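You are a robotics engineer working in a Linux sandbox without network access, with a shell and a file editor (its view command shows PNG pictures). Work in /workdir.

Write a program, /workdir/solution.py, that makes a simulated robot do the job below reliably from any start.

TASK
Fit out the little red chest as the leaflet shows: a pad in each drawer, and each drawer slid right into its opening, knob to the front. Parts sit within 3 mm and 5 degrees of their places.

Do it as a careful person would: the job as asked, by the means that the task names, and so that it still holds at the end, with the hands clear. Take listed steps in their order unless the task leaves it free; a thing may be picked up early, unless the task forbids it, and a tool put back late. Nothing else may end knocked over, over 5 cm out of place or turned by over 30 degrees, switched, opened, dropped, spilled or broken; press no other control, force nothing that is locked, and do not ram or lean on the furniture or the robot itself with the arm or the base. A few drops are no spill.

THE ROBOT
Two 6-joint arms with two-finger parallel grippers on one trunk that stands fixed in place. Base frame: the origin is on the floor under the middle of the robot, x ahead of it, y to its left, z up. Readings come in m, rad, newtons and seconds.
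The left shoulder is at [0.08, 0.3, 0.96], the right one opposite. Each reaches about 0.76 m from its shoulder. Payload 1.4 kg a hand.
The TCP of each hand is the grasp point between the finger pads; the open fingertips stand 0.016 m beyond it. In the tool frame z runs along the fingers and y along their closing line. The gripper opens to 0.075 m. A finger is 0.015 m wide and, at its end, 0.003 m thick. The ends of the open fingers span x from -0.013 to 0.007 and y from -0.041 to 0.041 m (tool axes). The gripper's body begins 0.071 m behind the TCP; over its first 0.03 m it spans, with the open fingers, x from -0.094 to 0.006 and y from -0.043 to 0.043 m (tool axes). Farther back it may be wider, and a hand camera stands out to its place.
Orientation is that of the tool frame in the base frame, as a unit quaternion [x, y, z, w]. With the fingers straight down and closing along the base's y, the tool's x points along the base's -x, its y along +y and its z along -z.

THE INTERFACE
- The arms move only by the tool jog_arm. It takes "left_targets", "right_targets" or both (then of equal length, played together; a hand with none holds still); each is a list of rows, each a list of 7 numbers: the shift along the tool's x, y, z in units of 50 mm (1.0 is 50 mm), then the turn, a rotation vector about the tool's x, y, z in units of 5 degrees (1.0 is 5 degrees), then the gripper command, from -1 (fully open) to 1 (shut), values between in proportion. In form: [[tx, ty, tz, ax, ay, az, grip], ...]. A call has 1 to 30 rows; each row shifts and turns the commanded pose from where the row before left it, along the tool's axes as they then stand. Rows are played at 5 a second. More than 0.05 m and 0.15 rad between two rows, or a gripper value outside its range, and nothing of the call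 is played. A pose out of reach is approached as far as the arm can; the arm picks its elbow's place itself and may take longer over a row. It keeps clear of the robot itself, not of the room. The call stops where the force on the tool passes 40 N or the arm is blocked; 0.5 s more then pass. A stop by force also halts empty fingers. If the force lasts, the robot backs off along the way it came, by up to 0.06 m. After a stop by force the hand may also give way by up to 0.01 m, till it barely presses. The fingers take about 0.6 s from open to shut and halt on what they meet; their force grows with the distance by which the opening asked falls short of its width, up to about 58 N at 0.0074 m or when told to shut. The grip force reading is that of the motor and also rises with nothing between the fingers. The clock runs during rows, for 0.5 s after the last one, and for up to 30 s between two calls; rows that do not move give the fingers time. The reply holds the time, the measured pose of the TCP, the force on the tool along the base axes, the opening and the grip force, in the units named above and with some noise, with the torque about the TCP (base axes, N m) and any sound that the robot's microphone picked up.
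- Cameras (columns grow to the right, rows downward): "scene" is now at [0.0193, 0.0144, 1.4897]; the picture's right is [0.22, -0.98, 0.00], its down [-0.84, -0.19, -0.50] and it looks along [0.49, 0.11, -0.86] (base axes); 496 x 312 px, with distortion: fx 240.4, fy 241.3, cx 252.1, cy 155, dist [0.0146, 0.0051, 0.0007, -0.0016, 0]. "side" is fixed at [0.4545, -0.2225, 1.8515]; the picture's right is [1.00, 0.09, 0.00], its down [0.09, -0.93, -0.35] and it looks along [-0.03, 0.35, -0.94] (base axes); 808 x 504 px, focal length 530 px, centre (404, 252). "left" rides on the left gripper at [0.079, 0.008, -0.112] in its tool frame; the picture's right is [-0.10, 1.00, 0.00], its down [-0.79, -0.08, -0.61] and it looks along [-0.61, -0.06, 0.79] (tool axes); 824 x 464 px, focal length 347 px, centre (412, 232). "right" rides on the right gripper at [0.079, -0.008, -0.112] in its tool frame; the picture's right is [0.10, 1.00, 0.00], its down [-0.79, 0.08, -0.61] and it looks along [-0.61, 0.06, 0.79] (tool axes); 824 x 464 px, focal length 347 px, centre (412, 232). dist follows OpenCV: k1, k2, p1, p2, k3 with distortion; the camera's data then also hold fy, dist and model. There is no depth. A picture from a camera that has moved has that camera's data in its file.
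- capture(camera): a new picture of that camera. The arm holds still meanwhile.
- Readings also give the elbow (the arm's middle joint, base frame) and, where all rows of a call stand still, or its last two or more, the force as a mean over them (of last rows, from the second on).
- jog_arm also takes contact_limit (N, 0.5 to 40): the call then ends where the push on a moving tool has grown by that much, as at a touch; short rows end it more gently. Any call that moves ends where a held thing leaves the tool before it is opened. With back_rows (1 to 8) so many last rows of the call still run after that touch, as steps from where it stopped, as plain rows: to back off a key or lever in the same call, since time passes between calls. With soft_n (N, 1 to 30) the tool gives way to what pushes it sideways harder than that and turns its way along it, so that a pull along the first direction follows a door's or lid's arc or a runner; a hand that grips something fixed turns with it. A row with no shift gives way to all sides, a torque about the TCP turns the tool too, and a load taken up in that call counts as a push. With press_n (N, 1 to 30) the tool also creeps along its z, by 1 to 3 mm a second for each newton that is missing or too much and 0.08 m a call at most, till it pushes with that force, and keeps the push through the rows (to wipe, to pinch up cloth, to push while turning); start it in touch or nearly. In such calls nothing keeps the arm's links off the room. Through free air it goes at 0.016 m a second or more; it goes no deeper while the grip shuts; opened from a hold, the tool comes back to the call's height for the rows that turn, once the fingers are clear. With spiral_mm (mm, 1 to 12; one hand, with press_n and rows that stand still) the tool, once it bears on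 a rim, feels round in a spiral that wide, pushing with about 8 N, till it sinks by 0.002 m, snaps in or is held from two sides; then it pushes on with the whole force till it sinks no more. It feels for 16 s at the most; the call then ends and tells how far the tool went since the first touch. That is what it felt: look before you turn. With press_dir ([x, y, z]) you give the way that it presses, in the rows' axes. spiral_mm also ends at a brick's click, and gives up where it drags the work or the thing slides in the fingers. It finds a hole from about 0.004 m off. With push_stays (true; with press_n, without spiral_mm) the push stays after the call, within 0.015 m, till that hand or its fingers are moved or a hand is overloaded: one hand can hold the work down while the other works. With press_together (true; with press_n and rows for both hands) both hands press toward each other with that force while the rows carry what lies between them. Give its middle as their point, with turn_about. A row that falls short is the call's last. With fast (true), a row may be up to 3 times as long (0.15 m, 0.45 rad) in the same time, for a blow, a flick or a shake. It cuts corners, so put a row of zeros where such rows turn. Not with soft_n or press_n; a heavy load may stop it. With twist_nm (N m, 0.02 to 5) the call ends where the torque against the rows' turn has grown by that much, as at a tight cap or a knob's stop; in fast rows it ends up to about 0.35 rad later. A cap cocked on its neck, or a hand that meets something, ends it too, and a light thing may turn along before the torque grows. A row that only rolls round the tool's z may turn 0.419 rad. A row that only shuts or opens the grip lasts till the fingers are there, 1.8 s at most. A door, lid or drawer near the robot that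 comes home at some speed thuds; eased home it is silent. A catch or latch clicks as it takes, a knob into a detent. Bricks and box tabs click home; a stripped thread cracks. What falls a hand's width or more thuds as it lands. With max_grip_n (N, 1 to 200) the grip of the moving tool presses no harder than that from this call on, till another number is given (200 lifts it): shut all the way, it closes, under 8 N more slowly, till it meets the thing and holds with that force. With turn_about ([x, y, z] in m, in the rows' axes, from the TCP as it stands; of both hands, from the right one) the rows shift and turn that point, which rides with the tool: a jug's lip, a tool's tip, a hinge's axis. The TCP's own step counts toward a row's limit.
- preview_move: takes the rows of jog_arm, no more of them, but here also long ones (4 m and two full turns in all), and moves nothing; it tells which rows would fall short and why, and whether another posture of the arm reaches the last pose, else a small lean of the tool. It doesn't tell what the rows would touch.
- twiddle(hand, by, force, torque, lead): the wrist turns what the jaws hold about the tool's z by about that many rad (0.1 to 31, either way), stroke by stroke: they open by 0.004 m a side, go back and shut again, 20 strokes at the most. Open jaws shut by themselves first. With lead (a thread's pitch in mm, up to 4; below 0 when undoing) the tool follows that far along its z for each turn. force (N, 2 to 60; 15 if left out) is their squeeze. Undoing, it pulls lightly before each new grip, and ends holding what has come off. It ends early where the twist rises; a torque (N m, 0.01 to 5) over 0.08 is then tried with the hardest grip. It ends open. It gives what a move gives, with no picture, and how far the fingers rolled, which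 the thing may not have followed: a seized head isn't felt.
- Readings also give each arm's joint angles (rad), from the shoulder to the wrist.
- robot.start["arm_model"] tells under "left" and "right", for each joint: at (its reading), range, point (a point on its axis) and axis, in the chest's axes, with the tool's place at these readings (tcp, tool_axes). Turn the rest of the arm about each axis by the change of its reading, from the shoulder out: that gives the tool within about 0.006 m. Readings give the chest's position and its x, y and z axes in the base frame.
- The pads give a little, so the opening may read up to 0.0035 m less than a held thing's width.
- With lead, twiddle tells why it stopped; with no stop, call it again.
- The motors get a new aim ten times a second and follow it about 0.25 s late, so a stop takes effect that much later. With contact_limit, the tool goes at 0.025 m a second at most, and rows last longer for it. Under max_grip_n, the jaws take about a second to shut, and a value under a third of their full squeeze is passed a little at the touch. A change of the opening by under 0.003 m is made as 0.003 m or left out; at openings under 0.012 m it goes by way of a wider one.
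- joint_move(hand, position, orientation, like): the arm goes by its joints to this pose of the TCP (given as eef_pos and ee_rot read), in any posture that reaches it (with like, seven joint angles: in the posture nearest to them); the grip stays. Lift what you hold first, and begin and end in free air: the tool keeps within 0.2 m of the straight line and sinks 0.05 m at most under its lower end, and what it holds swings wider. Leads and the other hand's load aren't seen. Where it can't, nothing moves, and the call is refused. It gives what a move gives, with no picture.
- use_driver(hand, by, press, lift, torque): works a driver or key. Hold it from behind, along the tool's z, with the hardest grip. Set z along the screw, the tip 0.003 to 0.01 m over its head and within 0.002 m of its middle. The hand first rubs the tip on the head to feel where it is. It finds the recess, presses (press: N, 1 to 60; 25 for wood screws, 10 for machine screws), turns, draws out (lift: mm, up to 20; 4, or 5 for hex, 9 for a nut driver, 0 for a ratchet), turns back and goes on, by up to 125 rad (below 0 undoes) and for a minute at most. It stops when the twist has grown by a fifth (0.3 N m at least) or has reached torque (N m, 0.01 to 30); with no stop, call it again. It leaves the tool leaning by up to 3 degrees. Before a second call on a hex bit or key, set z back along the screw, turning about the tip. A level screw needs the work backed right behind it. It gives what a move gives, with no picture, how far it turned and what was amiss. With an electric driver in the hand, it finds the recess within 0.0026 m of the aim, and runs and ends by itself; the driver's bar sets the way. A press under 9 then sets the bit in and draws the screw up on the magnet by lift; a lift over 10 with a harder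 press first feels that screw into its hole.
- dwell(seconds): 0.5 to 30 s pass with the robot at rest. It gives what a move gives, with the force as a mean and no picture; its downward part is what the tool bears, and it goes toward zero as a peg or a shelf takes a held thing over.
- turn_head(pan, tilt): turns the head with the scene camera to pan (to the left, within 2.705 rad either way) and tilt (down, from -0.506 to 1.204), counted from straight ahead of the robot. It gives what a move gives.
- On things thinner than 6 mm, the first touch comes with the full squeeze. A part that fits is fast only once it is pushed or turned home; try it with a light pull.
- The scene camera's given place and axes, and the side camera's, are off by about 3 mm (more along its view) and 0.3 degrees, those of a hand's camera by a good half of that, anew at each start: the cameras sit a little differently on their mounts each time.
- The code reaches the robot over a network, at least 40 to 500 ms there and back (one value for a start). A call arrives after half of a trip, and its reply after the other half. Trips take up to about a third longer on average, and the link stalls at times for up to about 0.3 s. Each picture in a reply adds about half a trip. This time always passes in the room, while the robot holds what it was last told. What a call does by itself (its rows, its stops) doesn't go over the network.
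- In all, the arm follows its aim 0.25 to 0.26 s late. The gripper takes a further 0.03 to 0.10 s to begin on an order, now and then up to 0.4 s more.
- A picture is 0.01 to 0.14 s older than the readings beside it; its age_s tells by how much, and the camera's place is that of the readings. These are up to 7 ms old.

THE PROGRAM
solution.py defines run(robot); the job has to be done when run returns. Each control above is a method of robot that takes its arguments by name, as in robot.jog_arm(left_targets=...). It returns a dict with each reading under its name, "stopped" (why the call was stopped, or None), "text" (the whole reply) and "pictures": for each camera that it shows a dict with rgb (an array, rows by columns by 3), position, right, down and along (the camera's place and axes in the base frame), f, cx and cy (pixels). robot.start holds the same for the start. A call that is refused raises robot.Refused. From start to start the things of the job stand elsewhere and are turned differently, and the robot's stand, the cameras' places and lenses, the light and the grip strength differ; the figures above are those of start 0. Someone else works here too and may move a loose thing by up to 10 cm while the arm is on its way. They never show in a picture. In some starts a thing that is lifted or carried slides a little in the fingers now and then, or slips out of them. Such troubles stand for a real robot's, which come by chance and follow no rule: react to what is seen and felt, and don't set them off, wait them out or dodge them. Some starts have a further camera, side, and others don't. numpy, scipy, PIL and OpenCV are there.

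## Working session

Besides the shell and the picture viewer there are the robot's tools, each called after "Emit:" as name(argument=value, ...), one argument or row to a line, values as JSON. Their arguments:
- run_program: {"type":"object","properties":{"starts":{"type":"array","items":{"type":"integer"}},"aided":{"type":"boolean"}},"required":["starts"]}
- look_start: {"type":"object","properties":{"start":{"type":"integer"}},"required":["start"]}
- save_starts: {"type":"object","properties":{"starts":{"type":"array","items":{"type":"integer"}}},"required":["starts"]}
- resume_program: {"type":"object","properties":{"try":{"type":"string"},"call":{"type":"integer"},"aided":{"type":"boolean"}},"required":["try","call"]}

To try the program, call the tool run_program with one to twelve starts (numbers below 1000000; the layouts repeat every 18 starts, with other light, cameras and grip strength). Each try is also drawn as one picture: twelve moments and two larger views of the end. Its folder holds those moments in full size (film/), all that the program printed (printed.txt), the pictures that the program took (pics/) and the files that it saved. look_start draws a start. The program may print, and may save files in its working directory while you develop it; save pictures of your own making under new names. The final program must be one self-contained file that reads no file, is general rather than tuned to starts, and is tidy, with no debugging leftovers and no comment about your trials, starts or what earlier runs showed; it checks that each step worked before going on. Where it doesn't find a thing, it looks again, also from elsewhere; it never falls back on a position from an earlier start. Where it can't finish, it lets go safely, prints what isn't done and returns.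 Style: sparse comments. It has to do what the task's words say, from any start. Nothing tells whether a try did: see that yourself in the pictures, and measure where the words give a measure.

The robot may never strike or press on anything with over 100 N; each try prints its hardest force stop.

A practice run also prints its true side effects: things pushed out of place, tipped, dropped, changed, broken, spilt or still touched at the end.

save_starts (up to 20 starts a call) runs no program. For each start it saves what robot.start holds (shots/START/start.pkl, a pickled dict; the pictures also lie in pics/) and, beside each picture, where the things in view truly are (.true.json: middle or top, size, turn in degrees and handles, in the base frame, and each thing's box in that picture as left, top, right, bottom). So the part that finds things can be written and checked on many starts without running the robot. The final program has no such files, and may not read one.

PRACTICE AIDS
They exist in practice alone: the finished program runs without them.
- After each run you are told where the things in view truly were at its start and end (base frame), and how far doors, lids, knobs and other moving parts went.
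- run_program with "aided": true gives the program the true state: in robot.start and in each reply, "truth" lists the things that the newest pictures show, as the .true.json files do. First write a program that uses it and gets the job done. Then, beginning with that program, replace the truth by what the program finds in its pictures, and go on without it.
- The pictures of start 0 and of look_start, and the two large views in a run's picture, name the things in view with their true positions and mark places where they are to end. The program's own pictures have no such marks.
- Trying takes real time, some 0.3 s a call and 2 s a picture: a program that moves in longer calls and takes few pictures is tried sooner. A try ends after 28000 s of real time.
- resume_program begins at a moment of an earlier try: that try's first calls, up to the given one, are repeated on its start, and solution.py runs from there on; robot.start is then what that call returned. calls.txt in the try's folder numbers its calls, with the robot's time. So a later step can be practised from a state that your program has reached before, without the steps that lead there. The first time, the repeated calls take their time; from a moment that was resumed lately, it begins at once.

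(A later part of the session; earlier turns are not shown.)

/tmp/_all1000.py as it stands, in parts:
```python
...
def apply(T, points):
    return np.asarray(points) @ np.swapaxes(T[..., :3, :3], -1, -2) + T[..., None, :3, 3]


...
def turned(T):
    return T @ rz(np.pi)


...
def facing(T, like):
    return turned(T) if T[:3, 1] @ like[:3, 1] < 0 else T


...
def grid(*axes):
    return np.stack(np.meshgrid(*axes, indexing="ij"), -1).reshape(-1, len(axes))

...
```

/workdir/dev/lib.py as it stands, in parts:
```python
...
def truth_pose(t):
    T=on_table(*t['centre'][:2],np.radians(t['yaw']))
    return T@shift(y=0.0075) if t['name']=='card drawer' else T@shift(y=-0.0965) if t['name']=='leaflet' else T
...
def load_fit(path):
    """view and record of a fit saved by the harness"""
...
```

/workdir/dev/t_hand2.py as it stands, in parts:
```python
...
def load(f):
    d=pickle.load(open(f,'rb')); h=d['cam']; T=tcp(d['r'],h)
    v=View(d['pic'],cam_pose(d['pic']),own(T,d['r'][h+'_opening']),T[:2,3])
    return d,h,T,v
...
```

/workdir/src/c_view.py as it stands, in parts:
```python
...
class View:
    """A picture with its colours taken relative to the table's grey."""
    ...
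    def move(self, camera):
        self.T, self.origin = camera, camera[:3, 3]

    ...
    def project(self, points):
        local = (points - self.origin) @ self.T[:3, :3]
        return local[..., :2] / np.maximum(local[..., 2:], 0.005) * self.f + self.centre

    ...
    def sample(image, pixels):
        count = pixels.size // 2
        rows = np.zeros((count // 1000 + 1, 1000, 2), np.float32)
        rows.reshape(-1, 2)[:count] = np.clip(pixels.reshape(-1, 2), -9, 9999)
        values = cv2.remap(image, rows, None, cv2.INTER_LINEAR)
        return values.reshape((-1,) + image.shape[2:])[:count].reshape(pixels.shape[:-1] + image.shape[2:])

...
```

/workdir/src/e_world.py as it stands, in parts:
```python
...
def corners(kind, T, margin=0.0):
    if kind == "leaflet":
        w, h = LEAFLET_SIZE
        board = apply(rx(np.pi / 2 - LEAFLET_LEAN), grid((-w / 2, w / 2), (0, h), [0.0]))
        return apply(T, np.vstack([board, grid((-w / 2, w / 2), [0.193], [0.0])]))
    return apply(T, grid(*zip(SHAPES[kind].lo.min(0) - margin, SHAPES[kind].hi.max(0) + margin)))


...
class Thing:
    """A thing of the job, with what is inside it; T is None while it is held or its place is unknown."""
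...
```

```bash
cd /workdir/dev; cat lib.py harness.py ed.py brief.sh sheet2.py; python sheet2.py 2 1 - ../runs/029_start244/v0312_yellow.jpg ../runs/029_start244/v0367_yellow.jpg ../runs/029_start244/v0343_yellow.jpg ../runs/029_start244/v0377_yellow.jpg ../runs/029_start246/v0289_yellow.jpg ../runs/029_start246/v0399_yellow.jpg
```

```text
import glob,pickle,os,sys,time
_src=''.join(open(f).read() for f in sorted(glob.glob('/workdir/src/[a-z]_*.py')))
_fn=f'/tmp/_all{os.getuid()}.py'
try:
    if not os.path.exists(_fn) or open(_fn).read()!=_src: open(_fn,'w').write(_src)
except OSError: pass
exec(compile(_src,_fn,'exec'))
np.set_printoptions(precision=2,suppress=True,linewidth=180)
cam_pose=camera_pose
def tcp(r,h): return pose(Rotation.from_quat(r[h+'_ee_rot']).as_matrix(),r[h+'_eef_pos'])
def own(T,opening):
    return [apply(T,BODY)]+[apply(T,(FINGER+(0,opening/2,0))*(1,s,1)) for s in (1,-1)]
def truth_pose(t):
    T=on_table(*t['centre'][:2],np.radians(t['yaw']))
    return T@shift(y=0.0075) if t['name']=='card drawer' else T@shift(y=-0.0965) if t['name']=='leaflet' else T
def vec(T):
    v=to_vector(T); return ' '.join('%.1f'%x for x in v[:3]*1000)+' / '+' '.join('%.1f'%x for x in np.degrees(v[3:]))
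def draw(view,items,k=1,gamma=0.7):
    im=(np.clip(view.rgb*0.5,0,1)**gamma*255).astype(np.uint8)[...,::-1].copy()
    im=cv2.resize(im,None,fx=k,fy=k,interpolation=cv2.INTER_CUBIC)
    for kind,T in items:
        P=apply(T,SHAPES[kind].edge); P=P[cast(view.origin,P-view.origin,items)[0]>0.998]; U=view.project(P); U=U[view.sample(view.open,U)>.5]
        for u in U: cv2.circle(im,tuple(np.round((u+.5)*k-.5).astype(int).clip(-9999,9999).tolist()),1 if k>2 else 0,(0,255,0),-1)
    return im
def note(*a): pass
def load_fit(path):
    """view and record of a fit saved by the harness"""
    d=pickle.load(open(path,'rb')); folder=os.path.dirname(path); n=int(os.path.basename(path)[1:5])
    import json
    f=min(glob.glob(f'{folder}/pics/*_{d["arm"]}.json'),key=lambda j:(abs(np.array(json.load(open(j))['position'])-d['pic']['position']).sum().round(4),abs(int(os.path.basename(j).split('_')[0])-n*1.1)))[:-4]+'png'
    pic=dict(d['pic'],rgb=cv2.imread(f)[...,::-1]); T=d['T']@inv(d['mount'])
    view=View(pic,d['T'],own(T,d['opening']),T[:2,3]); d['tool']=T
    return view,d
# dev wrapper: logs every action against the truth, saves overlays of the hand fits
from lib import *
import lib
LOG=open('log.txt','w') if os.getcwd()!='/workdir/dev' else sys.stdout
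def log(*a): print(*a,file=LOG,flush=True)
def xy(T): return 'None' if T is None else '(%.0f,%.0f,%.0f)'%(T[0,3]*1000,T[1,3]*1000,np.degrees(yaw_of(T)))
S={}
def name(k): return k if isinstance(k,str) else 'sq'+k[0]
def injected(robot):
    import json
    c=[t['centre'] for t in robot.start.get('truth') or [] if 'chest' in t['name']]; plan=json.load(open('/workdir/dev/inject.json'))
    log('cwd',os.getcwd(),c)
    return sum(n for x,y,n in plan if c and np.hypot(c[0][0]-x,c[0][1]-y)<0.004)
class Spy:
    def __init__(s,robot): s.r=robot; s.start=robot.start; s.Refused=robot.Refused; s.n=0; s.last=robot.start; s.truth=None; s.k=0; s.p=0; S['spy']=s; s.rng=np.random.default_rng(); s.drops=injected(robot)
    def __getattr__(s,name):
        def call(**k):
            s.n+=1
            arm=S['f'].busy if 'f' in S and hasattr(S['f'],'busy') else None
            if name=='jog_arm' and s.drops and arm and arm.load and S.get('travel') and len(k.get(arm.name+'_targets',[]))>3 and s.rng.random()<0.17:
                s.drops-=1; key=arm.name+'_targets'; rows=k[key][:int(s.rng.integers(1,len(k[key])))]
                s.r.jog_arm(**{key:rows},max_grip_n=10); s.r.jog_arm(**{key:[[0]*6+[-0.75]]*2}); r=s.r.jog_arm(**{key:[[0]*6+[1]]*2},max_grip_n=10)
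                r=dict(r,stopped='injected drop')
            else: r=getattr(s.r,name)(**k)
            if name=='capture': s.truth=r.get('truth'); s.pic=r['pictures'][k['camera']]; s.p=s.n
            else:
                s.last=r
                if 'sound' in r.get('text','') or 'hear' in r.get('text',''): log('  SOUND',s.n,[l for l in r['text'].split('\n') if 'sound' in l or 'hear' in l])
            if ' short' in r.get('text',''): log('  SHORT',s.n,[l[:200] for l in r['text'].split('\n') if ' short' in l])
            if r.get('stopped'): log('  STOP',s.n,name,r['stopped'][:150])
            return r
        return call
    def near(s,T,r=0.06):
        out=[]
        for t in s.truth or []:
            if t['name']!='leaflet' and np.hypot(*(np.array(t['centre'][:2])-T[:2,3]))<r:
                G=truth_pose(t); out.append('%s(%.0f,%.0f,%.0f z%.0f%s)'%(t['name'].split()[0 if 'pad' in t['name'] else 1],G[0,3]*1000,G[1,3]*1000,t['yaw'],t['centre'][2]*1000-740,' t%.0f'%t['tilt'] if t['tilt']>0.9 else ''))
        return ' '.join(out)
_fit=lib.fit
def fit(view,thing,start,others,spread):
    r=_fit(view,thing,start,others,spread); spy=S['spy']
    if view.size[0]>400:
        if spread!=ROUGH or len(others)<3: log('      fit',spy.p,thing.kind,'%.2f'%r[1],'moved',vec(inv(start)@r[0]))
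        S.setdefault('fits',[]).append((thing.kind,r[1],r[0])); spy.k+=1
        if spread not in (ROUGH,GRIPPED) or r[1]>S.get('best',(0,0))[1] or S['best'][0]!=spy.p:
            if spread==ROUGH: S['best']=(spy.p,r[1])
            cv2.imwrite(f'v{spy.p:04d}_{name(thing.kind)}.jpg',draw(view,thing.items(r[0])+others),[1,88])
            pickle.dump(dict(pic={k:v for k,v in spy.pic.items() if k!='rgb'},T=view.T,kind=thing.kind,inside=thing.inside,start=start,others=others,spread=spread,result=r,truth=spy.truth,opening=S['f'].busy.opening,mount=S['f'].busy.mount,arm=S['f'].busy.name),open(f'f{spy.p:04d}_{name(thing.kind)}.pkl','wb'))
    return r
lib.fit=fit
VERBOSE=[0]
_play=Arm.play
def play(self,aims,moving=True):
    q0=self.q.copy()
    try: _play(self,aims,moving)
    finally:
        e=self.forward(aims[-1])[:3,3]-self.pose[:3,3]
        if VERBOSE[0] or np.linalg.norm(e)>0.018: log('      play',self.robot.n,len(aims),'lag',np.round(e*1000),'at',np.round(self.pose[:3,3]*1000),'q3 %.2f'%self.q[2])
Arm.play=play
def wrap_action(name,describe):
    inner=getattr(Fitter,name)
    def outer(self,*a):
        log(f'{self.robot.n:4d} {name}',describe(self,*a))
        S['target']=a[1] if name=='fill' else self.world.chest if name=='slide' else None
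        try: return inner(self,*a)
        except Trouble as e: log('   !!',name,e); raise
    setattr(Fitter,name,outer)
def which(G,g): return int(np.argmin([abs(x-g).sum() for x in G]))
wrap_action('pick',lambda s,arm,t,g:f'{arm.name} {t.kind} {xy(t.T)} g{which(GRASPS[t.kind],g)}')
wrap_action('put',lambda s,arm,p:f'{arm.name} {xy(p)}')
wrap_action('drag',lambda s,arm,t,h,o,sh,p:f'{arm.name} {t.kind} {xy(t.T)}>{xy(p)} {"pinch" if o>SHUT else ""} lean %.1f'%np.arccos(-h[2,2]))
wrap_action('push',lambda s,arm,st,h,c:f'{arm.name} {xy(s.world.chest.T)} stroke {st} x{c} hand {h}{"H" if HOOKED[h] else ""} > {xy(s.world.chest.T@pushed(PUSH_TWISTS[st],float(c)))}')
wrap_action('fill',lambda s,arm,d,f:f'{arm.name} {d.kind} {xy(d.T)}')
wrap_action('slide',lambda s,arm,c,sl:f'{arm.name} cell {c} side {which(SLIDINGS[c],sl)} {xy(s.world.chest.T)}')
wrap_action('poke',lambda s,arm,c,st:f'{arm.name} cell {c} style {st}')
wrap_action('tamp',lambda s,arm,d,h:f'{arm.name} {d.kind}')
wrap_action('topple',lambda s,arm,d,h:f'{arm.name} {d.kind} {vec(d.T)}')
wrap_action('find_front',lambda s:'')
wrap_action('seek',lambda s,t:f'{t.kind} last {xy(t.last)}')
wrap_action('level',lambda s,t:f'{t.kind} {vec(t.T)}')
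wrap_action('let_go',lambda s,arm:'')
wrap_action('set_down',lambda s,arm:'')
_measure=Fitter.measure
def measure(self,arm,view,thing):
    T0=thing.T; S['fits']=[]
    try: _measure(self,arm,view,thing)
    finally: log('    measure',self.robot.p,thing.kind,np.round([f[1] for f in S['fits']][:6],2),xy(T0),'>',xy(thing.T),'|',self.robot.near(thing.T if thing.T is not None else T0))
Fitter.measure=measure
_regard=Fitter.regard
def regard(self,arm,view):
    _regard(self,arm,view); t=S.get('target'); tr=self.robot.truth
    if t is not None and t.T is not None and tr:
        L=arm.pose@arm.held; names={'chest':'drawer chest case','black':'brooch pad','cream':'ring pad'}
        def true(kind,T):
            c=[x for x in tr if x['name']==names.get(kind,'card drawer')]
            return min(c,key=lambda x:np.linalg.norm(np.array(x['centre'])-T[:3,3])) if c else None
        a,b=true(t.kind,t.T),true(arm.load.kind,L)
        if a and b:
            c=(0,0,0.011) if arm.load.kind in PADS else (0,-0.0075,0.015)
            e=apply(inv(t.T)@L,c)[0]-apply(inv(facing(truth_pose(a),t.T)),b['centre'])[0]
            log('      in-hand error',np.round(e*1000,1),'tilt est %.0f true %.0f'%(np.degrees(np.arccos((inv(t.T)@L)[2,2])),b['tilt']))
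Fitter.regard=regard
_gauge=Fitter.gauge
def gauge(self,*a):
    _gauge(self,*a); log('    out',np.round(np.array(self.world.out)*1000,1))
Fitter.gauge=gauge
_survey=Fitter.survey
def survey(self):
    w=self.world; before={t:t.T for t in [w.chest]+w.parts}
    try: _survey(self)
    finally:
        for t,T in before.items():
            if T is not t.T: log('    survey',self.robot.p,t.kind,xy(T),'>',xy(t.T),'|',self.robot.near(t.T if t.T is not None else t.last,0.02 if t.T is not None else 0.15) if t.T is not None or t.last is not None else '')
Fitter.survey=survey
_travel=Fitter.travel
def travel(self,*a):
    S['travel']=True
    try: _travel(self,*a)
    finally: S['travel']=False
Fitter.travel=travel
_init=Fitter.__init__
def init(self,robot): S['f']=self; _init(self,robot)
Fitter.__init__=init
lib.note=log
def report(truth):
    """errors of the end state against the leaflet"""
    c=[t for t in truth if 'chest' in t['name']][0]; C=truth_pose(c); out=[]
    for t in truth:
        if 'pad' in t['name'] or t['name']=='card drawer':
            p=apply(inv(C),t['centre'])[0]*1000; out.append('%s(%.0f,%.0f,%.0f)'%(t['name'][0],*p))
    return ' '.join(out)
def resumed(spy):
    """a resumed try lacks the start's pictures, and what the map knew"""
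    import json
    start=dict(spy.r.dwell(seconds=0.5)); start['pictures']={c:spy.r.capture(camera=c)['pictures'][c] for c in SIDE}; spy.start=start
    def init2(self,robot):
        init(self,robot); w=self.world; plan=json.load(open('/workdir/dev/resume.json'))
        for i in plan['filled']:
            w.drawers[i].inside=[(PADS[i],SEATED)]; w.parts.remove([p for p in w.parts if p.kind==PADS[i]][0])
        for i in range(plan.get('in',0)): w.set_in(i,0.0)
        for k,p in plan.get('last',{}).items(): [t for t in w.parts if t.kind==k][0].last=on_table(*p)
    Fitter.__init__=init2
def run(robot):
    spy=Spy(robot); t=time.time()
    if robot.start.get('clock',0)>1: resumed(spy)
    try: lib.run(spy)
    finally: log('end calls',spy.n,'clock',spy.last.get('clock'),'real %.0f'%(time.time()-t))
def sub(p,*pairs):
    p='/workdir/'+p; s=open(p).read()
    for a,b in pairs:
        assert a in s,(p,a)
        s=s.replace(a,b)
    open(p,'w').write(s)
def between(p,start,end,new):
    p='/workdir/'+p; s=open(p).read(); a=s.index(start); b=s.index(end,a) if end else len(s)
    open(p,'w').write(s[:a]+new+s[b:])
# brief.sh folder : the log without the routine lines
grep -vE "^      fit|^    survey 6 |^    measure|in-hand|^    miss|^    lodging|^    out" /workdir/runs/$1/log.txt | cut -c1-${2:-140}
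import sys,glob,cv2,numpy as np
# sheet2.py cols scale crop(x0,y0,x1,y1 or -) files...
cols=int(sys.argv[1]); k=float(sys.argv[2]); crop=None if sys.argv[3]=='-' else list(map(int,sys.argv[3].split(',')))
ims=[]
for f in sys.argv[4:]:
    im=cv2.imread(f)
    if crop: im=im[crop[1]:crop[3],crop[0]:crop[2]]
    im=cv2.resize(im,None,fx=k,fy=k,interpolation=cv2.INTER_AREA if k<1 else cv2.INTER_CUBIC)
    if im.shape!=(ims or [im])[0].shape: im=cv2.resize(im,ims[0].shape[1::-1])
    cv2.putText(im,f.split('/')[-1][:-4],(3,14),0,0.45,(0,255,255),1); ims.append(im)
while len(ims)%cols: ims.append(ims[0]*0)
cv2.imwrite('/workdir/dev/a.png',np.vstack([np.hstack(ims[i:i+cols]) for i in range(0,len(ims),cols)]))
```

View /workdir/dev/a.png

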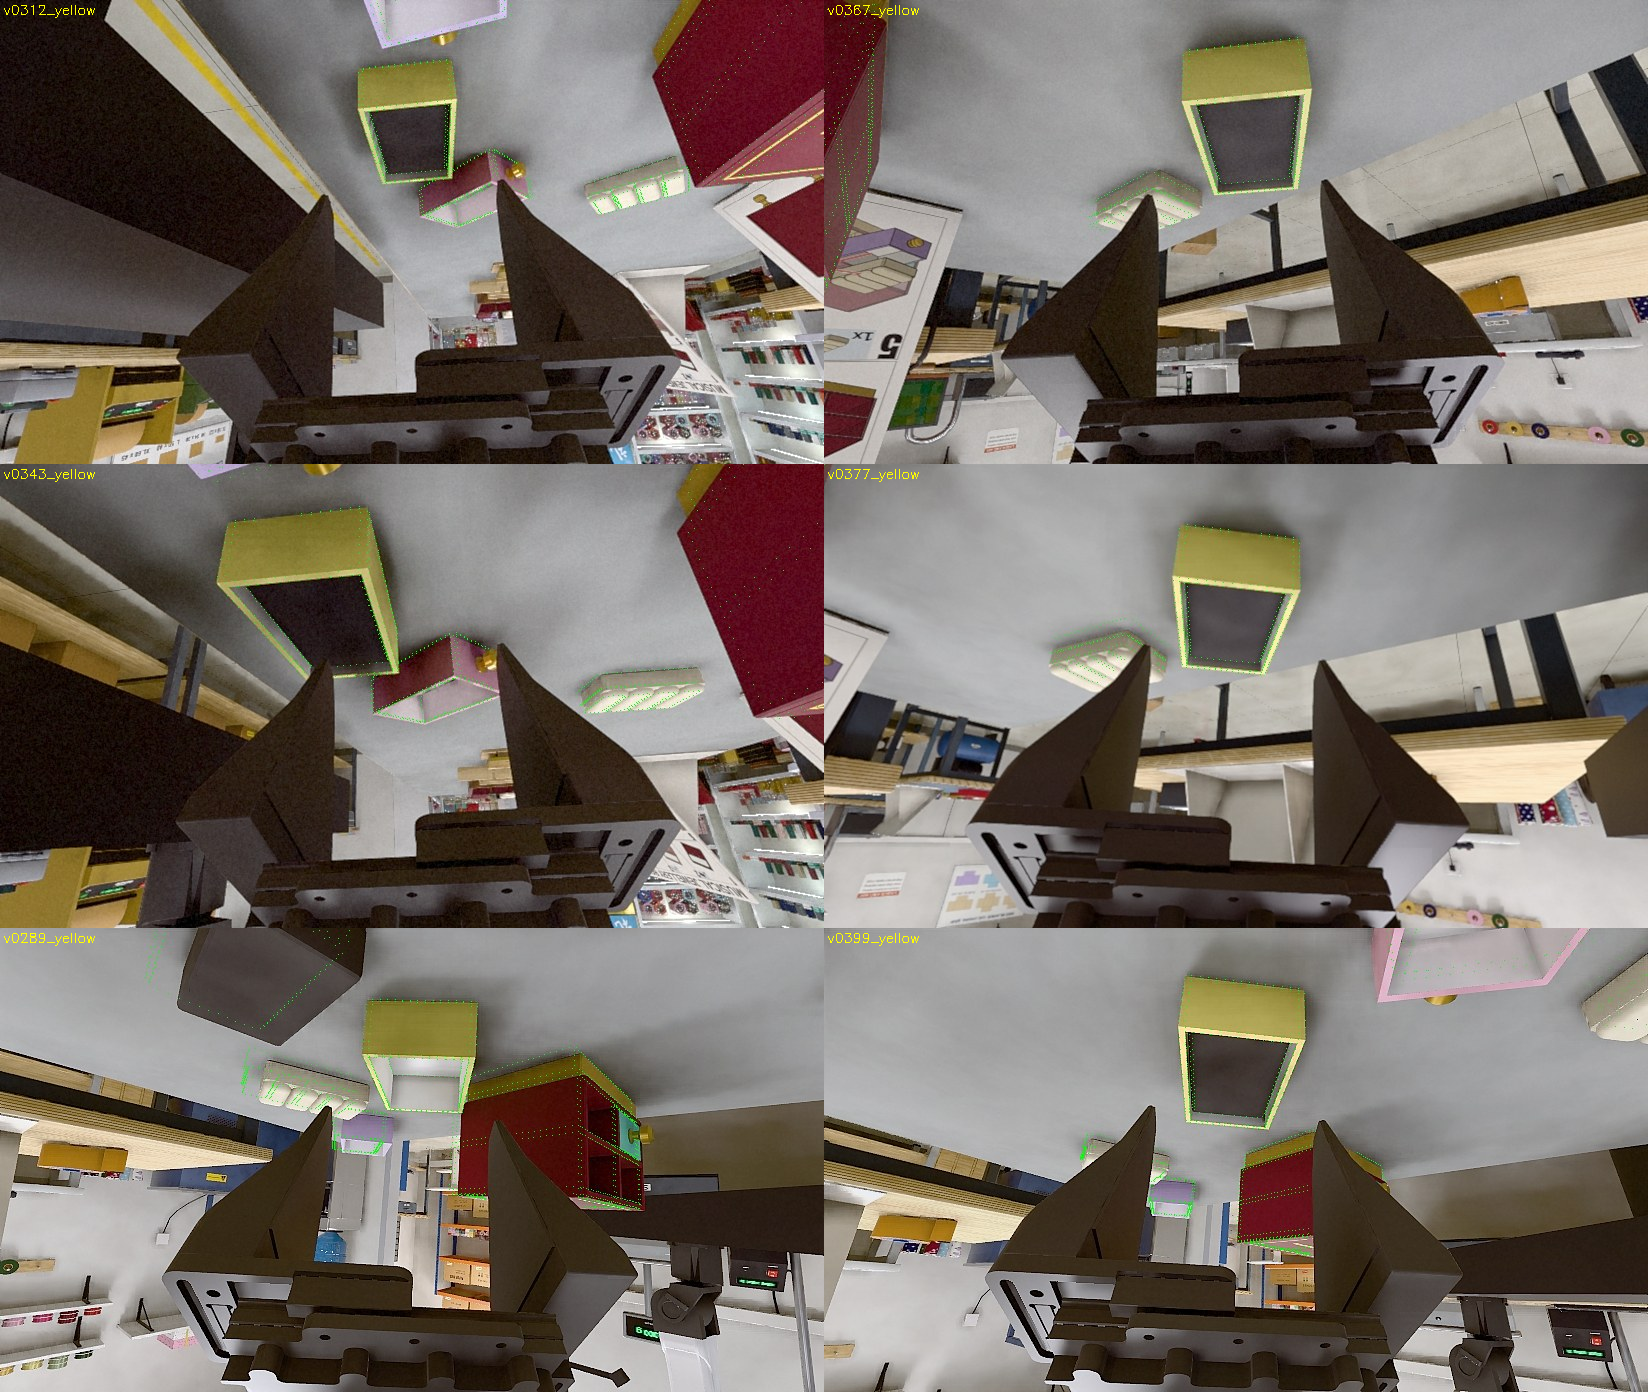

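```bash
cd /workdir/dev; cat t_lodge2.py; ls -d ../runs/02[4-9]* | wc -l; for c in teal yellow pink purple; do ls ../runs/02[4-9]*/f*_$c.pkl | wc -l; done; cat fuzz.sh t_fuzz.py; cat t_210.py
```

```text
from lib import *
import lib
cur=[]; lib.note=lambda *a: cur.append(a); out=[]
for f in sorted(glob.glob('/workdir/runs/02[0-9]_*/f*.pkl'))[int(sys.argv[1])::2]:
    k=f.split('_')[-1][:-4]
    if k not in DRAWERS: continue
    d=pickle.load(open(f,'rb'))
    if d['spread']!=ROUGH or d['result'][1]<0.45 or not d['truth'] or d['result'][0][2,3]>0.75: continue
    T=d['result'][0]; pads=[t for t in d['truth'] if 'pad' in t['name'] and np.hypot(*(np.array(t['centre'][:2])-T[:2,3]))<0.025 and t['centre'][2]<0.78]
    if not pads and any(not isinstance(o[0],str) for o in d['others']): continue
    state='empty' if not pads else 'seated' if max(p['centre'][2] for p in pads)<0.7555 else 'lodged'
    try: v,d=load_fit(f)
    except Exception: continue
    t=Thing(k); t.T=T; cur.clear(); r=lodging(v,t,PADS[DRAWERS.index(k)],d['others'])
    got='empty' if r is None else 'seated' if np.allclose(r,SEATED) else 'lodged'
    out.append((k,state,got,float(cur[0][0].split()[1]),float(cur[0][2]),f[14:]))
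pickle.dump(out,open(f'lodge{sys.argv[1]}.pkl','wb'))
61
1726
1589
911
849
# fuzz.sh seeds : all layouts on two cores
export OMP_NUM_THREADS=1
cd /workdir/dev
python t_fuzz.py $1 0 1 2 3 4 5 6 7 > /tmp/f0.txt 2>&1 &
python t_fuzz.py $1 8 9 10 11 12 13 14 15 16 17 > /tmp/f1.txt 2>&1; wait
cat /tmp/f0.txt /tmp/f1.txt > /tmp/fuzz.txt; echo "ok $(grep -c ' OK ' /tmp/fuzz.txt) fail $(grep -c ' FAIL ' /tmp/fuzz.txt)"
grep -o '!<[^>]*>' /tmp/fuzz.txt | sed -E 's/teal|yellow|pink|purple|black|cream|left|right/X/g' | sort | uniq -c | sort -rn
awk '$3=="FAIL"{print $1,$2,$5,$6}' /tmp/fuzz.txt | tr '\n' ';'
# planner and paths against an ideal arm, with noise, slips, drops and a moved thing
from lib import *
import lib,traceback,io
K=pickle.load(open('/workdir/dev/kinds.pkl','rb'))
class Rob:
    Refused=KeyboardInterrupt
    def __init__(s,n):
        s.start=pickle.load(open(f'../shots/{n}/start.pkl','rb')); s.pic=pickle.load(open(glob.glob(f'../runs/00[67]_start{n}/shot01.pkl')[0],'rb'))['pic']
    def turn_head(s,**k): pass
    def capture(s,camera): return {'pictures':{'scene':s.pic}}
def xy(T): return '(%d,%d,%d)'%(T[0,3]*1000,T[1,3]*1000,np.degrees(yaw_of(T)))
G={}
def follow(a,corners,pace,free=True): a.q=a.aim=np.array(corners[-1])
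def grip(a,span): a.span=span; a.opening=span if span>0 else 0.0 if G.get('dropped') else 0.055 if G['kind'] in DRAWERS else 0.04
Arm.follow=follow; Arm.grip=grip; Arm.look=lambda a:None; Arm.park=lambda a:None
lib.knob_lead=lambda *a:1.0
SIG=np.array([0.01,0.018,0.025,0.045,0.035,0.055,0.005,0.005,0.002])
class Dry(Fitter):
    live=False
    def say(s,t): s.acts.append(t)
    def n(s,*k): return s.rng.normal(size=len(k))*k
    def free(s,t,T,m=0.002): return s.world.clearance(placed(T,outline(t.kind)),t)>m-0.003 and s.world.footing(t.kind,T[None])[0]>0
    def jitter(s,t,*k):
        for _ in range(5):
            x,y,a=s.n(*k); T=flat(t.T)@shift(x,y)@rz(a)
            if s.free(t,T): t.T=T; return
    def survey(s):
        if not s.live: return super().survey()
        for t in s.missing(): t.T=flat(t.last)
        if s.jolt is not None and len(s.acts)>=s.jolt:
            s.jolt=None; w=s.world
            for _ in range(200):
                t=w.chest if s.rng.random()<0.35 and not w.out else w.parts[s.rng.integers(len(w.parts))]; a=s.rng.uniform(0,6.28); d=s.rng.uniform(0.05,0.1); T=shift(d*np.cos(a),d*np.sin(a))@t.T@rz(s.n(0.3)[0])
                if s.free(t,T,0.012) and w.room(placed(T,outline(t.kind)))>0.012 and np.hypot(T[0,3]-.08,abs(T[1,3])-.3)<0.67 and T[0,3]>0.2: t.T=T; s.say(f'[{t.kind} jolted {xy(T)}]'); break
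    def seek(s,t):
        if not s.live: return super().seek(t)
        t.T=flat(t.last)
    def review(s,v):
        if not s.live: super().review(v)
    def find(s,*a):
        if not s.live: super().find(*a)
    def measure(s,arm,view,t): s.jitter(t,0.001,0.001,0.012); arm.offset=0.85*arm.offset+0.15*s.true[arm.name]+s.n(*SIG)*0.06
    def regard(s,arm,view):
        if s.rng.random()<0.03*s.slippy:
            y,z,a=s.n(0.004,0.006,0.1); arm.held=arm.held@shift(0,y,-abs(z))@rx(a); s.say('[slip]')
    def sight(s,arm): return inv(s.world.chest.T)@arm.pose@arm.held
    def check_pad(s,*a): pass
    def gauge(s,arm,near): s.inspect(arm,s.world.chest,near)
    def find_front(s): s.front_known=True
    def travel(s,arm,goal):
        q0=arm.q; super().travel(arm,goal)
        if arm.load and s.rng.random()<0.04*s.slippy:
            t=arm.load
            for _ in range(30):
                q=q0+(goal-q0)*s.rng.random(); T=flat(arm.forward(q)@arm.held)@shift(*s.n(0.012,0.012))@rz(s.n(0.25)[0])
                if s.free(t,T): t.last,arm.load=T,None; arm.opening=0.0; s.say(f'[dropped {xy(T)}]'); raise Trouble('dropped')
    def pick(s,arm,t,g): G['kind']=t.kind; s.say(f'{arm.name[0]}:pick {t.kind}{xy(t.T)}'); super().pick(arm,t,g)
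    def put(s,arm,place): t=arm.load; s.say(f'put{xy(place)}'); super().put(arm,place); s.jitter(t,0.003,0.003,0.03)
    def drag(s,arm,t,hand,o,sh,place):
        G['kind']=t.kind; T0=t.T; s.say(f'{arm.name[0]}:{"TUG" if o>SHUT else "DRAG"} {t.kind}{xy(T0)}>{xy(place)}'); super().drag(arm,t,hand,o,sh,place)
        T=pose(p=(T0-place)[:3,3]*s.rng.uniform(-0.03,0.2))@place
        if s.free(t,T): t.T=T
        s.jitter(t,0.004,0.004,0.15)
    def push(s,arm,stroke,hand,count):
        c=s.world.chest; T0=c.T; s.say(f'{arm.name[0]}:PUSH{stroke}{"H" if HOOKED[hand] else ""}x{count}'); super().push(arm,stroke,hand,count)
        c.T=T0@pushed(PUSH_TWISTS[stroke]*(1+s.n(.15,.15,.15)),float(count)); s.say(xy(c.T))
    def fill(s,arm,d,f): s.say('fill'); super().fill(arm,d,f)
    def slide(s,arm,cell,sl):
        s.say('slide')
        if s.rng.random()<0.06: s.reach(arm,s.world.chest.T@sl[0]@inv(arm.held)); raise Trouble('missed')
        super().slide(arm,cell,sl)
    def poke(s,arm,cell,style): s.say(arm.name[0]+':poke'); super().poke(arm,cell,style); s.world.set_in(cell,0.0)
    def let_go(s,arm): s.say('LETGO'); super().let_go(arm)
def dry(n,seed):
    Arm.window.cache_clear(); f=Dry(Rob(n)); f.acts=[]; f.rng=np.random.default_rng(seed*100+n); w=f.world
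    for a in f.arms: a.q=a.aim=PARK.copy()
    f.survey(); f.live=True
    for t in w.things():
        k,T=min([x for x in K[n] if x[0]==t.kind],key=lambda x:gap(x[1],t.T)[0]); t.T=facing(t.T,T)
    f.true={a.name:f.n(*SIG)*0.8 for a in f.arms}
    f.jolt=int(f.rng.choice([0,0,0,2,8])) if seed%2 else None; f.slippy=seed%3==2
    lib.print=lambda *a:f.say('!<'+str(a[-1])+'>')
    t0=time.time()
    try: f.work()
    except Exception: f.say(traceback.format_exc())
    print(n,'s%d'%seed,'FAIL' if list(f.left_undone()) else 'OK','%.0fs'%(time.time()-t0),len(f.acts),'!%d'%sum(a[0]=='!' for a in f.acts),' '.join(f.acts),flush=True)
    return f
if __name__=='__main__':
    for seed in map(int,sys.argv[1].split(',')):
        for n in map(int,sys.argv[2:]): dry(n,seed)
from t_fuzz import *
import json
n=12
class R2(Rob):
    def __init__(s,n):
        super().__init__(n)
        j=sorted(glob.glob('../runs/027_start210/pics/*_scene.json'))[1]; d=json.load(open(j))
        s.pic=dict(d,rgb=cv2.imread(j[:-4]+'png')[...,::-1])
f=Dry(R2(n)); f.acts=[]; f.rng=np.random.default_rng(0); w=f.world
for a in f.arms: a.q=a.aim=PARK.copy()
view=f.head_view(*HEAD[0])
f.find(view,LEVEL)
for thing in w.things():
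    T, support, _ = fit(view, thing, flat(thing.T), w.items(thing), LEVEL)
    score = rate(view, thing.kind, np.array([[*T[:2, 3], yaw_of(T)]]), view.open)[0]
    print(thing.kind,xy(thing.T),xy(T),'%.2f %.2f inview %.2f'%(support,score,f.in_view(view,thing)))
im=draw(view,w.items(),4); m=cv2.resize(view.open,None,fx=4,fy=4,interpolation=0); im[...,2][m<0.5]=120
cv2.imwrite('a.png',im[300:1248,500:1600])
```

```bash
cd /workdir; cat src/d_arm.py
```

```text
# ---------------------------------------------------------------- arms

UPPER, FORE, FORE_BEND, WRIST, HAND, HAND_OFFSET = 0.264, 0.2522, 0.2403, 0.074, 0.1662, 0.0446
LOW = np.array([-2.58, -1.536, 0.36, -1.536, 0.035, -2.059])
HIGH = np.array([2.58, 2.059, 3.054, 1.536, 3.107, 2.059])
PARK = np.array([-1.15, -0.1, 1.85, 1.3, np.pi / 2, 0.0])
WIDEST, GRIP_N = 0.075, 10
FAST, STEADY, SLOW, CREEP = 0.03, 0.018, 0.008, 0.002


class Trouble(Exception):
    """A step went otherwise than planned; the table has to be looked at anew."""


class NoWay(Trouble):
    """Nothing was found, or no step; the next try is less choosy."""


def tool(yaw, lean, side=0.0):
    """Fingers down with the camera looking along yaw; lean points them that way, side to its left."""
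    return rz(yaw) @ rx(side) @ ry(np.pi - lean)


def camera_pose(picture):
    u, _, v = np.linalg.svd(np.c_[picture["right"], picture["down"], picture["along"]])
    return pose(u @ v, picture["position"])


def finger_balls():
    balls = []
    for z in (15, 8, 1, -8, -18, -28, -39, -50):
        far = np.interp(z, (-67, -43, 1, 16), (-60, -54, -23, -9))
        thick = np.interp(z, (-50, -5, 16), (25, 9, 2))
        balls += [(2, 1, z, 1), (2, thick - 1, z, 1), (far + 1, 1, z, 1), (far / 2, 0.8 * thick - 1, z, 1)]
    return np.array(balls) / 1000


FINGER_BALLS = finger_balls()
HAND_BALLS = np.vstack([grid((-82, -57, -32, -7), (-31, 0, 31), (-78,), (13,)),
                        grid((-44.6,), (0,), (-120, -166), (38,)), grid((30, 55), (0,), (-124,), (14,)),
                        [(80, 0, -114, 22), (90, 0, -128, 22)]]) / 1000


def hand_balls(opening):
    finger = FINGER_BALLS + (0, opening / 2, 0, 0)
    return np.vstack([finger, finger * (1, -1, 1, 1), HAND_BALLS])


def placed(T, balls):
    points = apply(T.astype(np.float32), balls[:, :3].astype(np.float32))
    return np.concatenate([points, np.broadcast_to(balls[:, 3:], points.shape[:-1] + (1,))], -1, dtype=np.float32)


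class Arm:
    """An arm in the head camera's map. Its joint offsets are learnt from what its camera sees."""

    def __init__(self, robot, name):
        self.robot, self.name, self.side = robot, name, SIDE[name]
        self.base = np.array([0.06, 0.3 * self.side, 0.96])
        self.offset = np.zeros(9)
        self.doubt = np.diag(np.square([0.01, 0.018, 0.025, 0.045, 0.035, 0.055, 0.005, 0.005, 0.002]))
        self.read(robot.start)
        self.aim, self.heading, self.trim = self.q.copy(), np.zeros(6), np.zeros((2, 6))
        self.span, self.load, self.held, self.snags, self.lags = WIDEST, None, None, [], 0
        self.lens, self.grey = robot.start["pictures"][name], np.full(3, 140.0)
        self.mount = inv(self.pose) @ camera_pose(self.lens)

    def read(self, reply):
        self.q = np.delete(reply[self.name + "_joint angles"], 2)
        self.opening = reply[self.name + "_opening"]

    def chain(self, q, offset):
        """Poses of the elbow, the wrist and the tool."""
        a, b, c, d, e, f = np.moveaxis(q + offset[:6], -1, 0)
        elbow = shift(*(self.base + offset[6:])) @ rz(-self.side * a) @ shift(0.02) @ ry(b) @ shift(z=UPPER) @ ry(c)
        wrist = elbow @ ry(-FORE_BEND) @ shift(z=FORE) @ ry(FORE_BEND + d)
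        hand = wrist @ shift(z=WRIST) @ rx(self.side * (np.pi / 2 - e)) @ rz(-self.side * f)
        return elbow, wrist, hand @ shift(HAND_OFFSET, 0, HAND)

    def forward(self, q):
        return self.chain(q, self.offset)[2]

    @property
    def pose(self):
        return self.forward(self.q)

    def joints(self, T):
        """Joint readings for tool poses, and the slack left to the limits (below 0: out of reach)."""
        x, y, z = np.moveaxis((T @ (-HAND_OFFSET, 0, -HAND, 1))[..., :3] - self.base - self.offset[6:], -1, 0)
        yaw = np.arctan2(y, x)
        A = rz(-yaw) @ T
        pitch = np.arctan2(A[..., 0, 2], A[..., 2, 2]) % (2 * np.pi)
        side = -np.arcsin(np.clip(A[..., 1, 2], -1, 1))
        roll = np.arctan2(A[..., 1, 0], A[..., 1, 1])
        r, z = np.hypot(x, y) - 0.02 - WRIST * np.sin(pitch), z - WRIST * np.cos(pitch)
        bend = np.arccos(np.clip((r * r + z * z - UPPER ** 2 - FORE ** 2) / (2 * UPPER * FORE), -1, 1))
        lift = np.arctan2(r, z) - np.arctan2(FORE * np.sin(bend), UPPER + FORE * np.cos(bend))
        q = np.stack([-self.side * yaw, lift, bend + FORE_BEND, pitch - lift - bend - FORE_BEND,
                      np.pi / 2 - self.side * side, -self.side * roll], -1) - self.offset[:6]
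        return q, np.minimum((q - LOW) * (1, 1, 0.25, 1, 1, 1), HIGH - q).min(-1) - 0.02

    def nearest(self, T):
        return np.clip(self.joints(T)[0], LOW + (0.04, 0.04, 0.2, 0.04, 0.04, 0.04), HIGH - 0.04)

    def carried(self, T):
        """The load as items, with the tool at T."""
        return self.load.squeezed(self.opening).items(T @ self.held) if self.load else []

    def solids(self):
        """Convex solids that cover the arm, as another camera sees it."""
        elbow, wrist, _ = (T[:3, 3] for T in self.chain(self.q, self.offset))
        cube, balls = grid(*[(-1, 1)] * 3), placed(self.pose, hand_balls(self.opening))
        links = [np.vstack([a + 0.06 * cube, b + 0.06 * cube]) for a, b in ((self.base, elbow), (elbow, wrist))]
        links.append((balls[:, None, :3] + (balls[:, None, 3:] + 0.008) * cube).reshape(-1, 3))
        return links + [corners(*item, 0.008) for item in self.carried(self.pose)]

    def balls(self, q, opening):
        """Balls (x, y, z, radius) that fill the hand and the forearm."""
        elbow, wrist, hand = self.chain(q, self.offset)
        forearm = grid([0], [0], (0.13, 0.19, FORE), [0.036])
        return np.concatenate([placed(hand, hand_balls(opening)), placed(elbow @ ry(-FORE_BEND), forearm)], -2)

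    def friction(self, q, heading):
        """How far the command has to lead each joint to move it that way."""
        reach = UPPER * np.sin(q[1]) + FORE * np.sin(q[1] + q[2] - FORE_BEND)
        band = np.array([0.0035, 0.002 + 0.024 * max(reach, 0.2), 0.0065, 0.004, 0.0045, 0.004])
        return heading * band + np.where(heading > 0, *self.trim)

    def play(self, aims, moving=True):
        """Send the arm after these joint aims, one a row."""
        way, angle = gap(self.forward(self.aim), self.forward(aims[0]))
        aims = np.vstack([np.linspace(self.aim, aims[0], int(max(way / 0.04, angle / 0.13)) + 2)[1:], aims[1:]])
        poses = self.chain(np.vstack([self.aim, aims]), np.zeros(9))[2]
        rows = to_vector(inv(poses[:-1]) @ poses[1:]) / np.repeat((0.05, np.radians(5)), 3)
        rows = np.c_[rows, np.full(len(rows), 1 - 2 * self.span / WIDEST)]
        for first in range(0, len(rows), 30):
            reply = self.robot.jog_arm(**{self.name + "_targets": rows[first:first + 30].tolist()},
                                       max_grip_n=GRIP_N)
            self.read(reply)
            self.aim = aims[first:first + 30][-1]
            if moving:
                self.lags = (self.lags + 1) * (gap(self.forward(self.aim), self.pose)[0] > 0.035)
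            halted = reply["stopped"] or " short" in reply["text"]
            if halted or moving and self.lags > 1:
                self.aim = self.q.copy()
            if moving and (halted or self.lags):
                self.snags.append(self.pose)
                raise Trouble(f"the {self.name} arm was stopped: {reply['stopped'] or 'it fell short'}")

    def follow(self, corners, pace, free=True):
        """Move the joints through these corners, the tool going pace metres a row."""
        aims, aim, last = [], self.aim, self.q
        asked = np.zeros(6, bool)
        for corner in corners:
            samples = self.forward(np.linspace(last, corner, 9))
            way, angle = gap(samples[:-1], samples[1:])
            count = int(max(8 * way.max() / pace, 8 * angle.max() / min(0.1, 8 * pace),
                            abs(corner - last).max() / min(0.08, 8 * pace))) + 1
            moving = abs(corner - last) > 0.0008
            self.heading = np.where(moving, np.sign(corner - last), self.heading)
            asked |= moving
            for q in np.linspace(last, corner, count + 1)[1:]:
                aim = np.where(asked, q + self.friction(q, self.heading), aim)
                aims.append(aim)
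            last = corner
        self.play(np.array(aims + aims[-1:] * (pace > SLOW)))
        if free:
            J = to_vector(inv(self.pose) @ self.forward(self.q + 1e-4 * np.eye(6))) * np.repeat((1e4, 1e3), 3)
            miss = self.aim - self.q - self.friction(last, self.heading)
            miss = np.linalg.solve(J @ J.T + 0.1 ** 2 * np.eye(6), J @ J.T @ miss).clip(-0.008, 0.008) * asked
            self.trim = np.clip(self.trim + 0.55 * miss * [self.heading > 0, self.heading < 0], -0.02, 0.02)

    def line(self, poses, pace, free=True):
        """Move the tool straight from pose to pose."""
        path, last = [], self.pose
        for T in poses:
            way, angle = gap(last, T)
            step = to_vector(inv(last) @ T)
            count = int(max(way / max(2 * pace, 0.01), angle / 0.1)) + 1
            path += [last @ from_vector(step * (i + 1) / count) for i in range(count)]
            last = T
        q, slack = self.joints(np.array(path))
        if slack.min() < -0.015:
            raise Trouble(f"out of the {self.name} arm's reach")
        self.follow(q, pace, free)

    def settle(self, T, within=0.001):
        for _ in range(4):
            way, angle = gap(self.pose, T)
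            if way < within and angle < 8 * within:
                break
            self.line([T], SLOW)
            if gap(self.pose, T)[0] > 0.013:
                raise Trouble(f"the {self.name} hand has met something")

    def grip(self, span):
        self.span = span
        for _ in range(6):
            before = self.opening
            self.play(np.tile(self.aim, (2, 1)), moving=False)
            if abs(self.opening - span) < 0.001 or abs(self.opening - before) < 0.0005:
                break

    def empty(self):
        """Shut the fingers to feel whether the load has slipped out."""
        self.grip(0.0)
        if self.opening < SHUT:
            self.load.last, self.load = flat(self.pose @ self.held), None
        return self.load is None

    def park(self):
        """End a move to the parking place by its joints, which also sets the command anew."""
        T = self.chain(PARK, np.zeros(9))[2]
        turn = Rotation.from_matrix(T[:3, :3]).as_quat().tolist()
        self.read(self.robot.joint_move(hand=self.name, position=T[:3, 3].tolist(), orientation=turn,
                                        like=np.insert(PARK, 2, 0.0).tolist()))
        self.aim = PARK.copy()

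    def view(self, picture, T, opening):
        fingers = [(FINGER + (0, opening / 2, 0)) * (1, s, 1) for s in (1, -1)]
        return View(picture, T @ self.mount, [apply(T, solid) for solid in [BODY] + fingers], T[:2, 3], self.grey)

    def look(self):
        for _ in range(3):
            picture = self.robot.capture(camera=self.name)["pictures"][self.name]
            if gap(camera_pose(picture), self.chain(self.q, np.zeros(9))[2] @ self.mount)[0] < 0.0015:
                break
            self.read(self.robot.dwell(seconds=0.5))
        view = self.view(picture, self.pose, self.opening)
        self.grey = view.grey
        return view

    @functools.lru_cache(maxsize=None)
    def window(self, opening):
        """A view in the tool's frame, and how far each pixel is clear of the fingers and the border."""
        view = self.view(self.lens, pose(), opening)
        inner = cv2.distanceTransform(np.pad(view.open, 1).astype(np.uint8), cv2.DIST_L2, 3)[1:-1, 1:-1]
        return view, np.minimum(inner / 45, 1)

    def learn(self, seen, mapped, scatter):
        """Correct the joint offsets by a thing that stands on the table; returns its pose after that."""
        def place(offset):
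            T = self.chain(self.q, offset)[2] @ relative
            return np.r_[T[:3, 3] - mapped[:3, 3], rotvec(T @ inv(mapped))]

        relative = inv(self.pose) @ seen
        miss = place(self.offset)
        H = np.stack([place(self.offset + 1e-4 * step) - miss for step in np.eye(9)], 1) / 1e-4
        noise = np.hypot((0.003, 0.003, 0.001, 0.006, 0.006, 0.03), 1.5 * scatter)
        self.doubt += np.diag([0.002 ** 2] * 6 + [0.0005 ** 2] * 3)
        for shifted in ([0, 1, 5], [2, 3, 4]):
            if miss @ np.linalg.solve(H @ self.doubt @ H.T + np.diag(noise ** 2), miss) > 5.5 ** 2:
                noise[shifted] = 1.0
        gain = self.doubt @ H.T @ np.linalg.inv(H @ self.doubt @ H.T + np.diag(noise ** 2))
        self.offset, self.doubt = self.offset - gain @ miss, self.doubt - gain @ H @ self.doubt
        return self.pose @ relative
```

```bash
cd /workdir/dev; cat > mk_knob.py <<'EOF'
from lib import *
out=[]
for f in sorted(glob.glob('/workdir/runs/02[3-9]_*/f*.pkl'))[int(sys.argv[1])::2]:
    k=f.split('_')[-1][:-4]
    if k not in DRAWERS: continue
    d=pickle.load(open(f,'rb'))
    if d['spread']!=ROUGH or d['result'][1]<0.45 or not d['truth'] or d['result'][0][2,3]>0.75: continue
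    T=d['result'][0]
    c=[t for t in d['truth'] if t['name']=='card drawer' and np.hypot(*(np.array(t['centre'][:2])-T[:2,3]))<0.025 and t['centre'][2]<0.76]
    if len(c)!=1: continue
    G=truth_pose(c[0])
    if abs(G[:3,1]@T[:3,1])<0.9: continue
    try: v,d=load_fit(f)
    except Exception: continue
    P=v.project(np.vstack([corners(k,T,0.008),corners(k,turned(T),0.008)]))
    x0,y0=np.clip(P.min(0),0,(823,463)).astype(int); x1,y1=np.clip(P.max(0)+1,0,(824,464)).astype(int)
    if x1-x0<10 or y1-y0<10: continue
    out.append(dict(f=f[14:],kind=k,T=facing(T,G),inside=d['inside'],others=d['others'],cam=v.T,focal=v.f,centre=v.centre-(x0,y0),rgb=v.rgb[y0:y1,x0:x1].astype(np.float16),open=v.open[y0:y1,x0:x1].astype(np.uint8),dazzled=v.dazzled[y0:y1,x0:x1].astype(np.float16)))
pickle.dump(out,open(f'/tmp/knob{sys.argv[1]}.pkl','wb')); print(len(out))
EOF
export OMP_NUM_THREADS=1; time (python mk_knob.py 0 & python mk_knob.py 1; wait); ls -la /tmp/knob*.pkl
```

```text
512
530
-rw-r--r-- 1 agent agent 236912545 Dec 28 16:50 /tmp/knob0.pkl
-rw-r--r-- 1 agent agent 238869249 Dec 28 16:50 /tmp/knob1.pkl
real	0m17.716s
user	0m30.902s
sys	0m2.253s
```

```bash
cd /workdir/dev; cat > t_knob.py <<'EOF'
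from lib import *
def load():
    for i in (0,1):
        for d in pickle.load(open(f'/tmp/knob{i}.pkl','rb')):
            v=View.__new__(View); v.move(d['cam']); v.f=d['focal']; v.centre=d['centre']; v.rgb=d['rgb'].astype(np.float32); v.open=d['open'].astype(np.float32); v.dazzled=d['dazzled'].astype(np.float32); v.size=v.open.shape; v.maps={}
            t=Thing(d['kind']); t.T=d['T']; t.inside=d['inside']
            yield d['f'],v,t,d['others']
def patch(v,T,n=110):
    c=v.project(apply(T,(0,-0.054,0.015)))[0]; s=v.f[0]/np.linalg.norm(apply(T,(0,-0.054,0.015))[0]-v.origin)*0.02
    g=grid(np.linspace(-s,s,n),np.linspace(-s,s,n))[:,::-1]+c
    return (np.clip(v.sample(v.rgb,g).reshape(n,n,3)*0.5,0,1)**0.7*255).astype(np.uint8)[...,::-1]
if __name__=='__main__':
    ims=[]; seen={}
    for f,v,t,o in load():
        if t.kind!='yellow': continue
        if apply(inv(t.T),v.origin)[0,1]<-0.03 and seen.get(f[:13],0)<2:
            seen[f[:13]]=seen.get(f[:13],0)+1; ims.append(patch(v,t.T))
    print(len(ims)); ims=ims[:104]
    while len(ims)%13: ims.append(ims[0]*0)
    cv2.imwrite('a.png',np.vstack([np.hstack(ims[i:i+13]) for i in range(0,len(ims),13)]))
EOF
python t_knob.py
```

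```text
109
```

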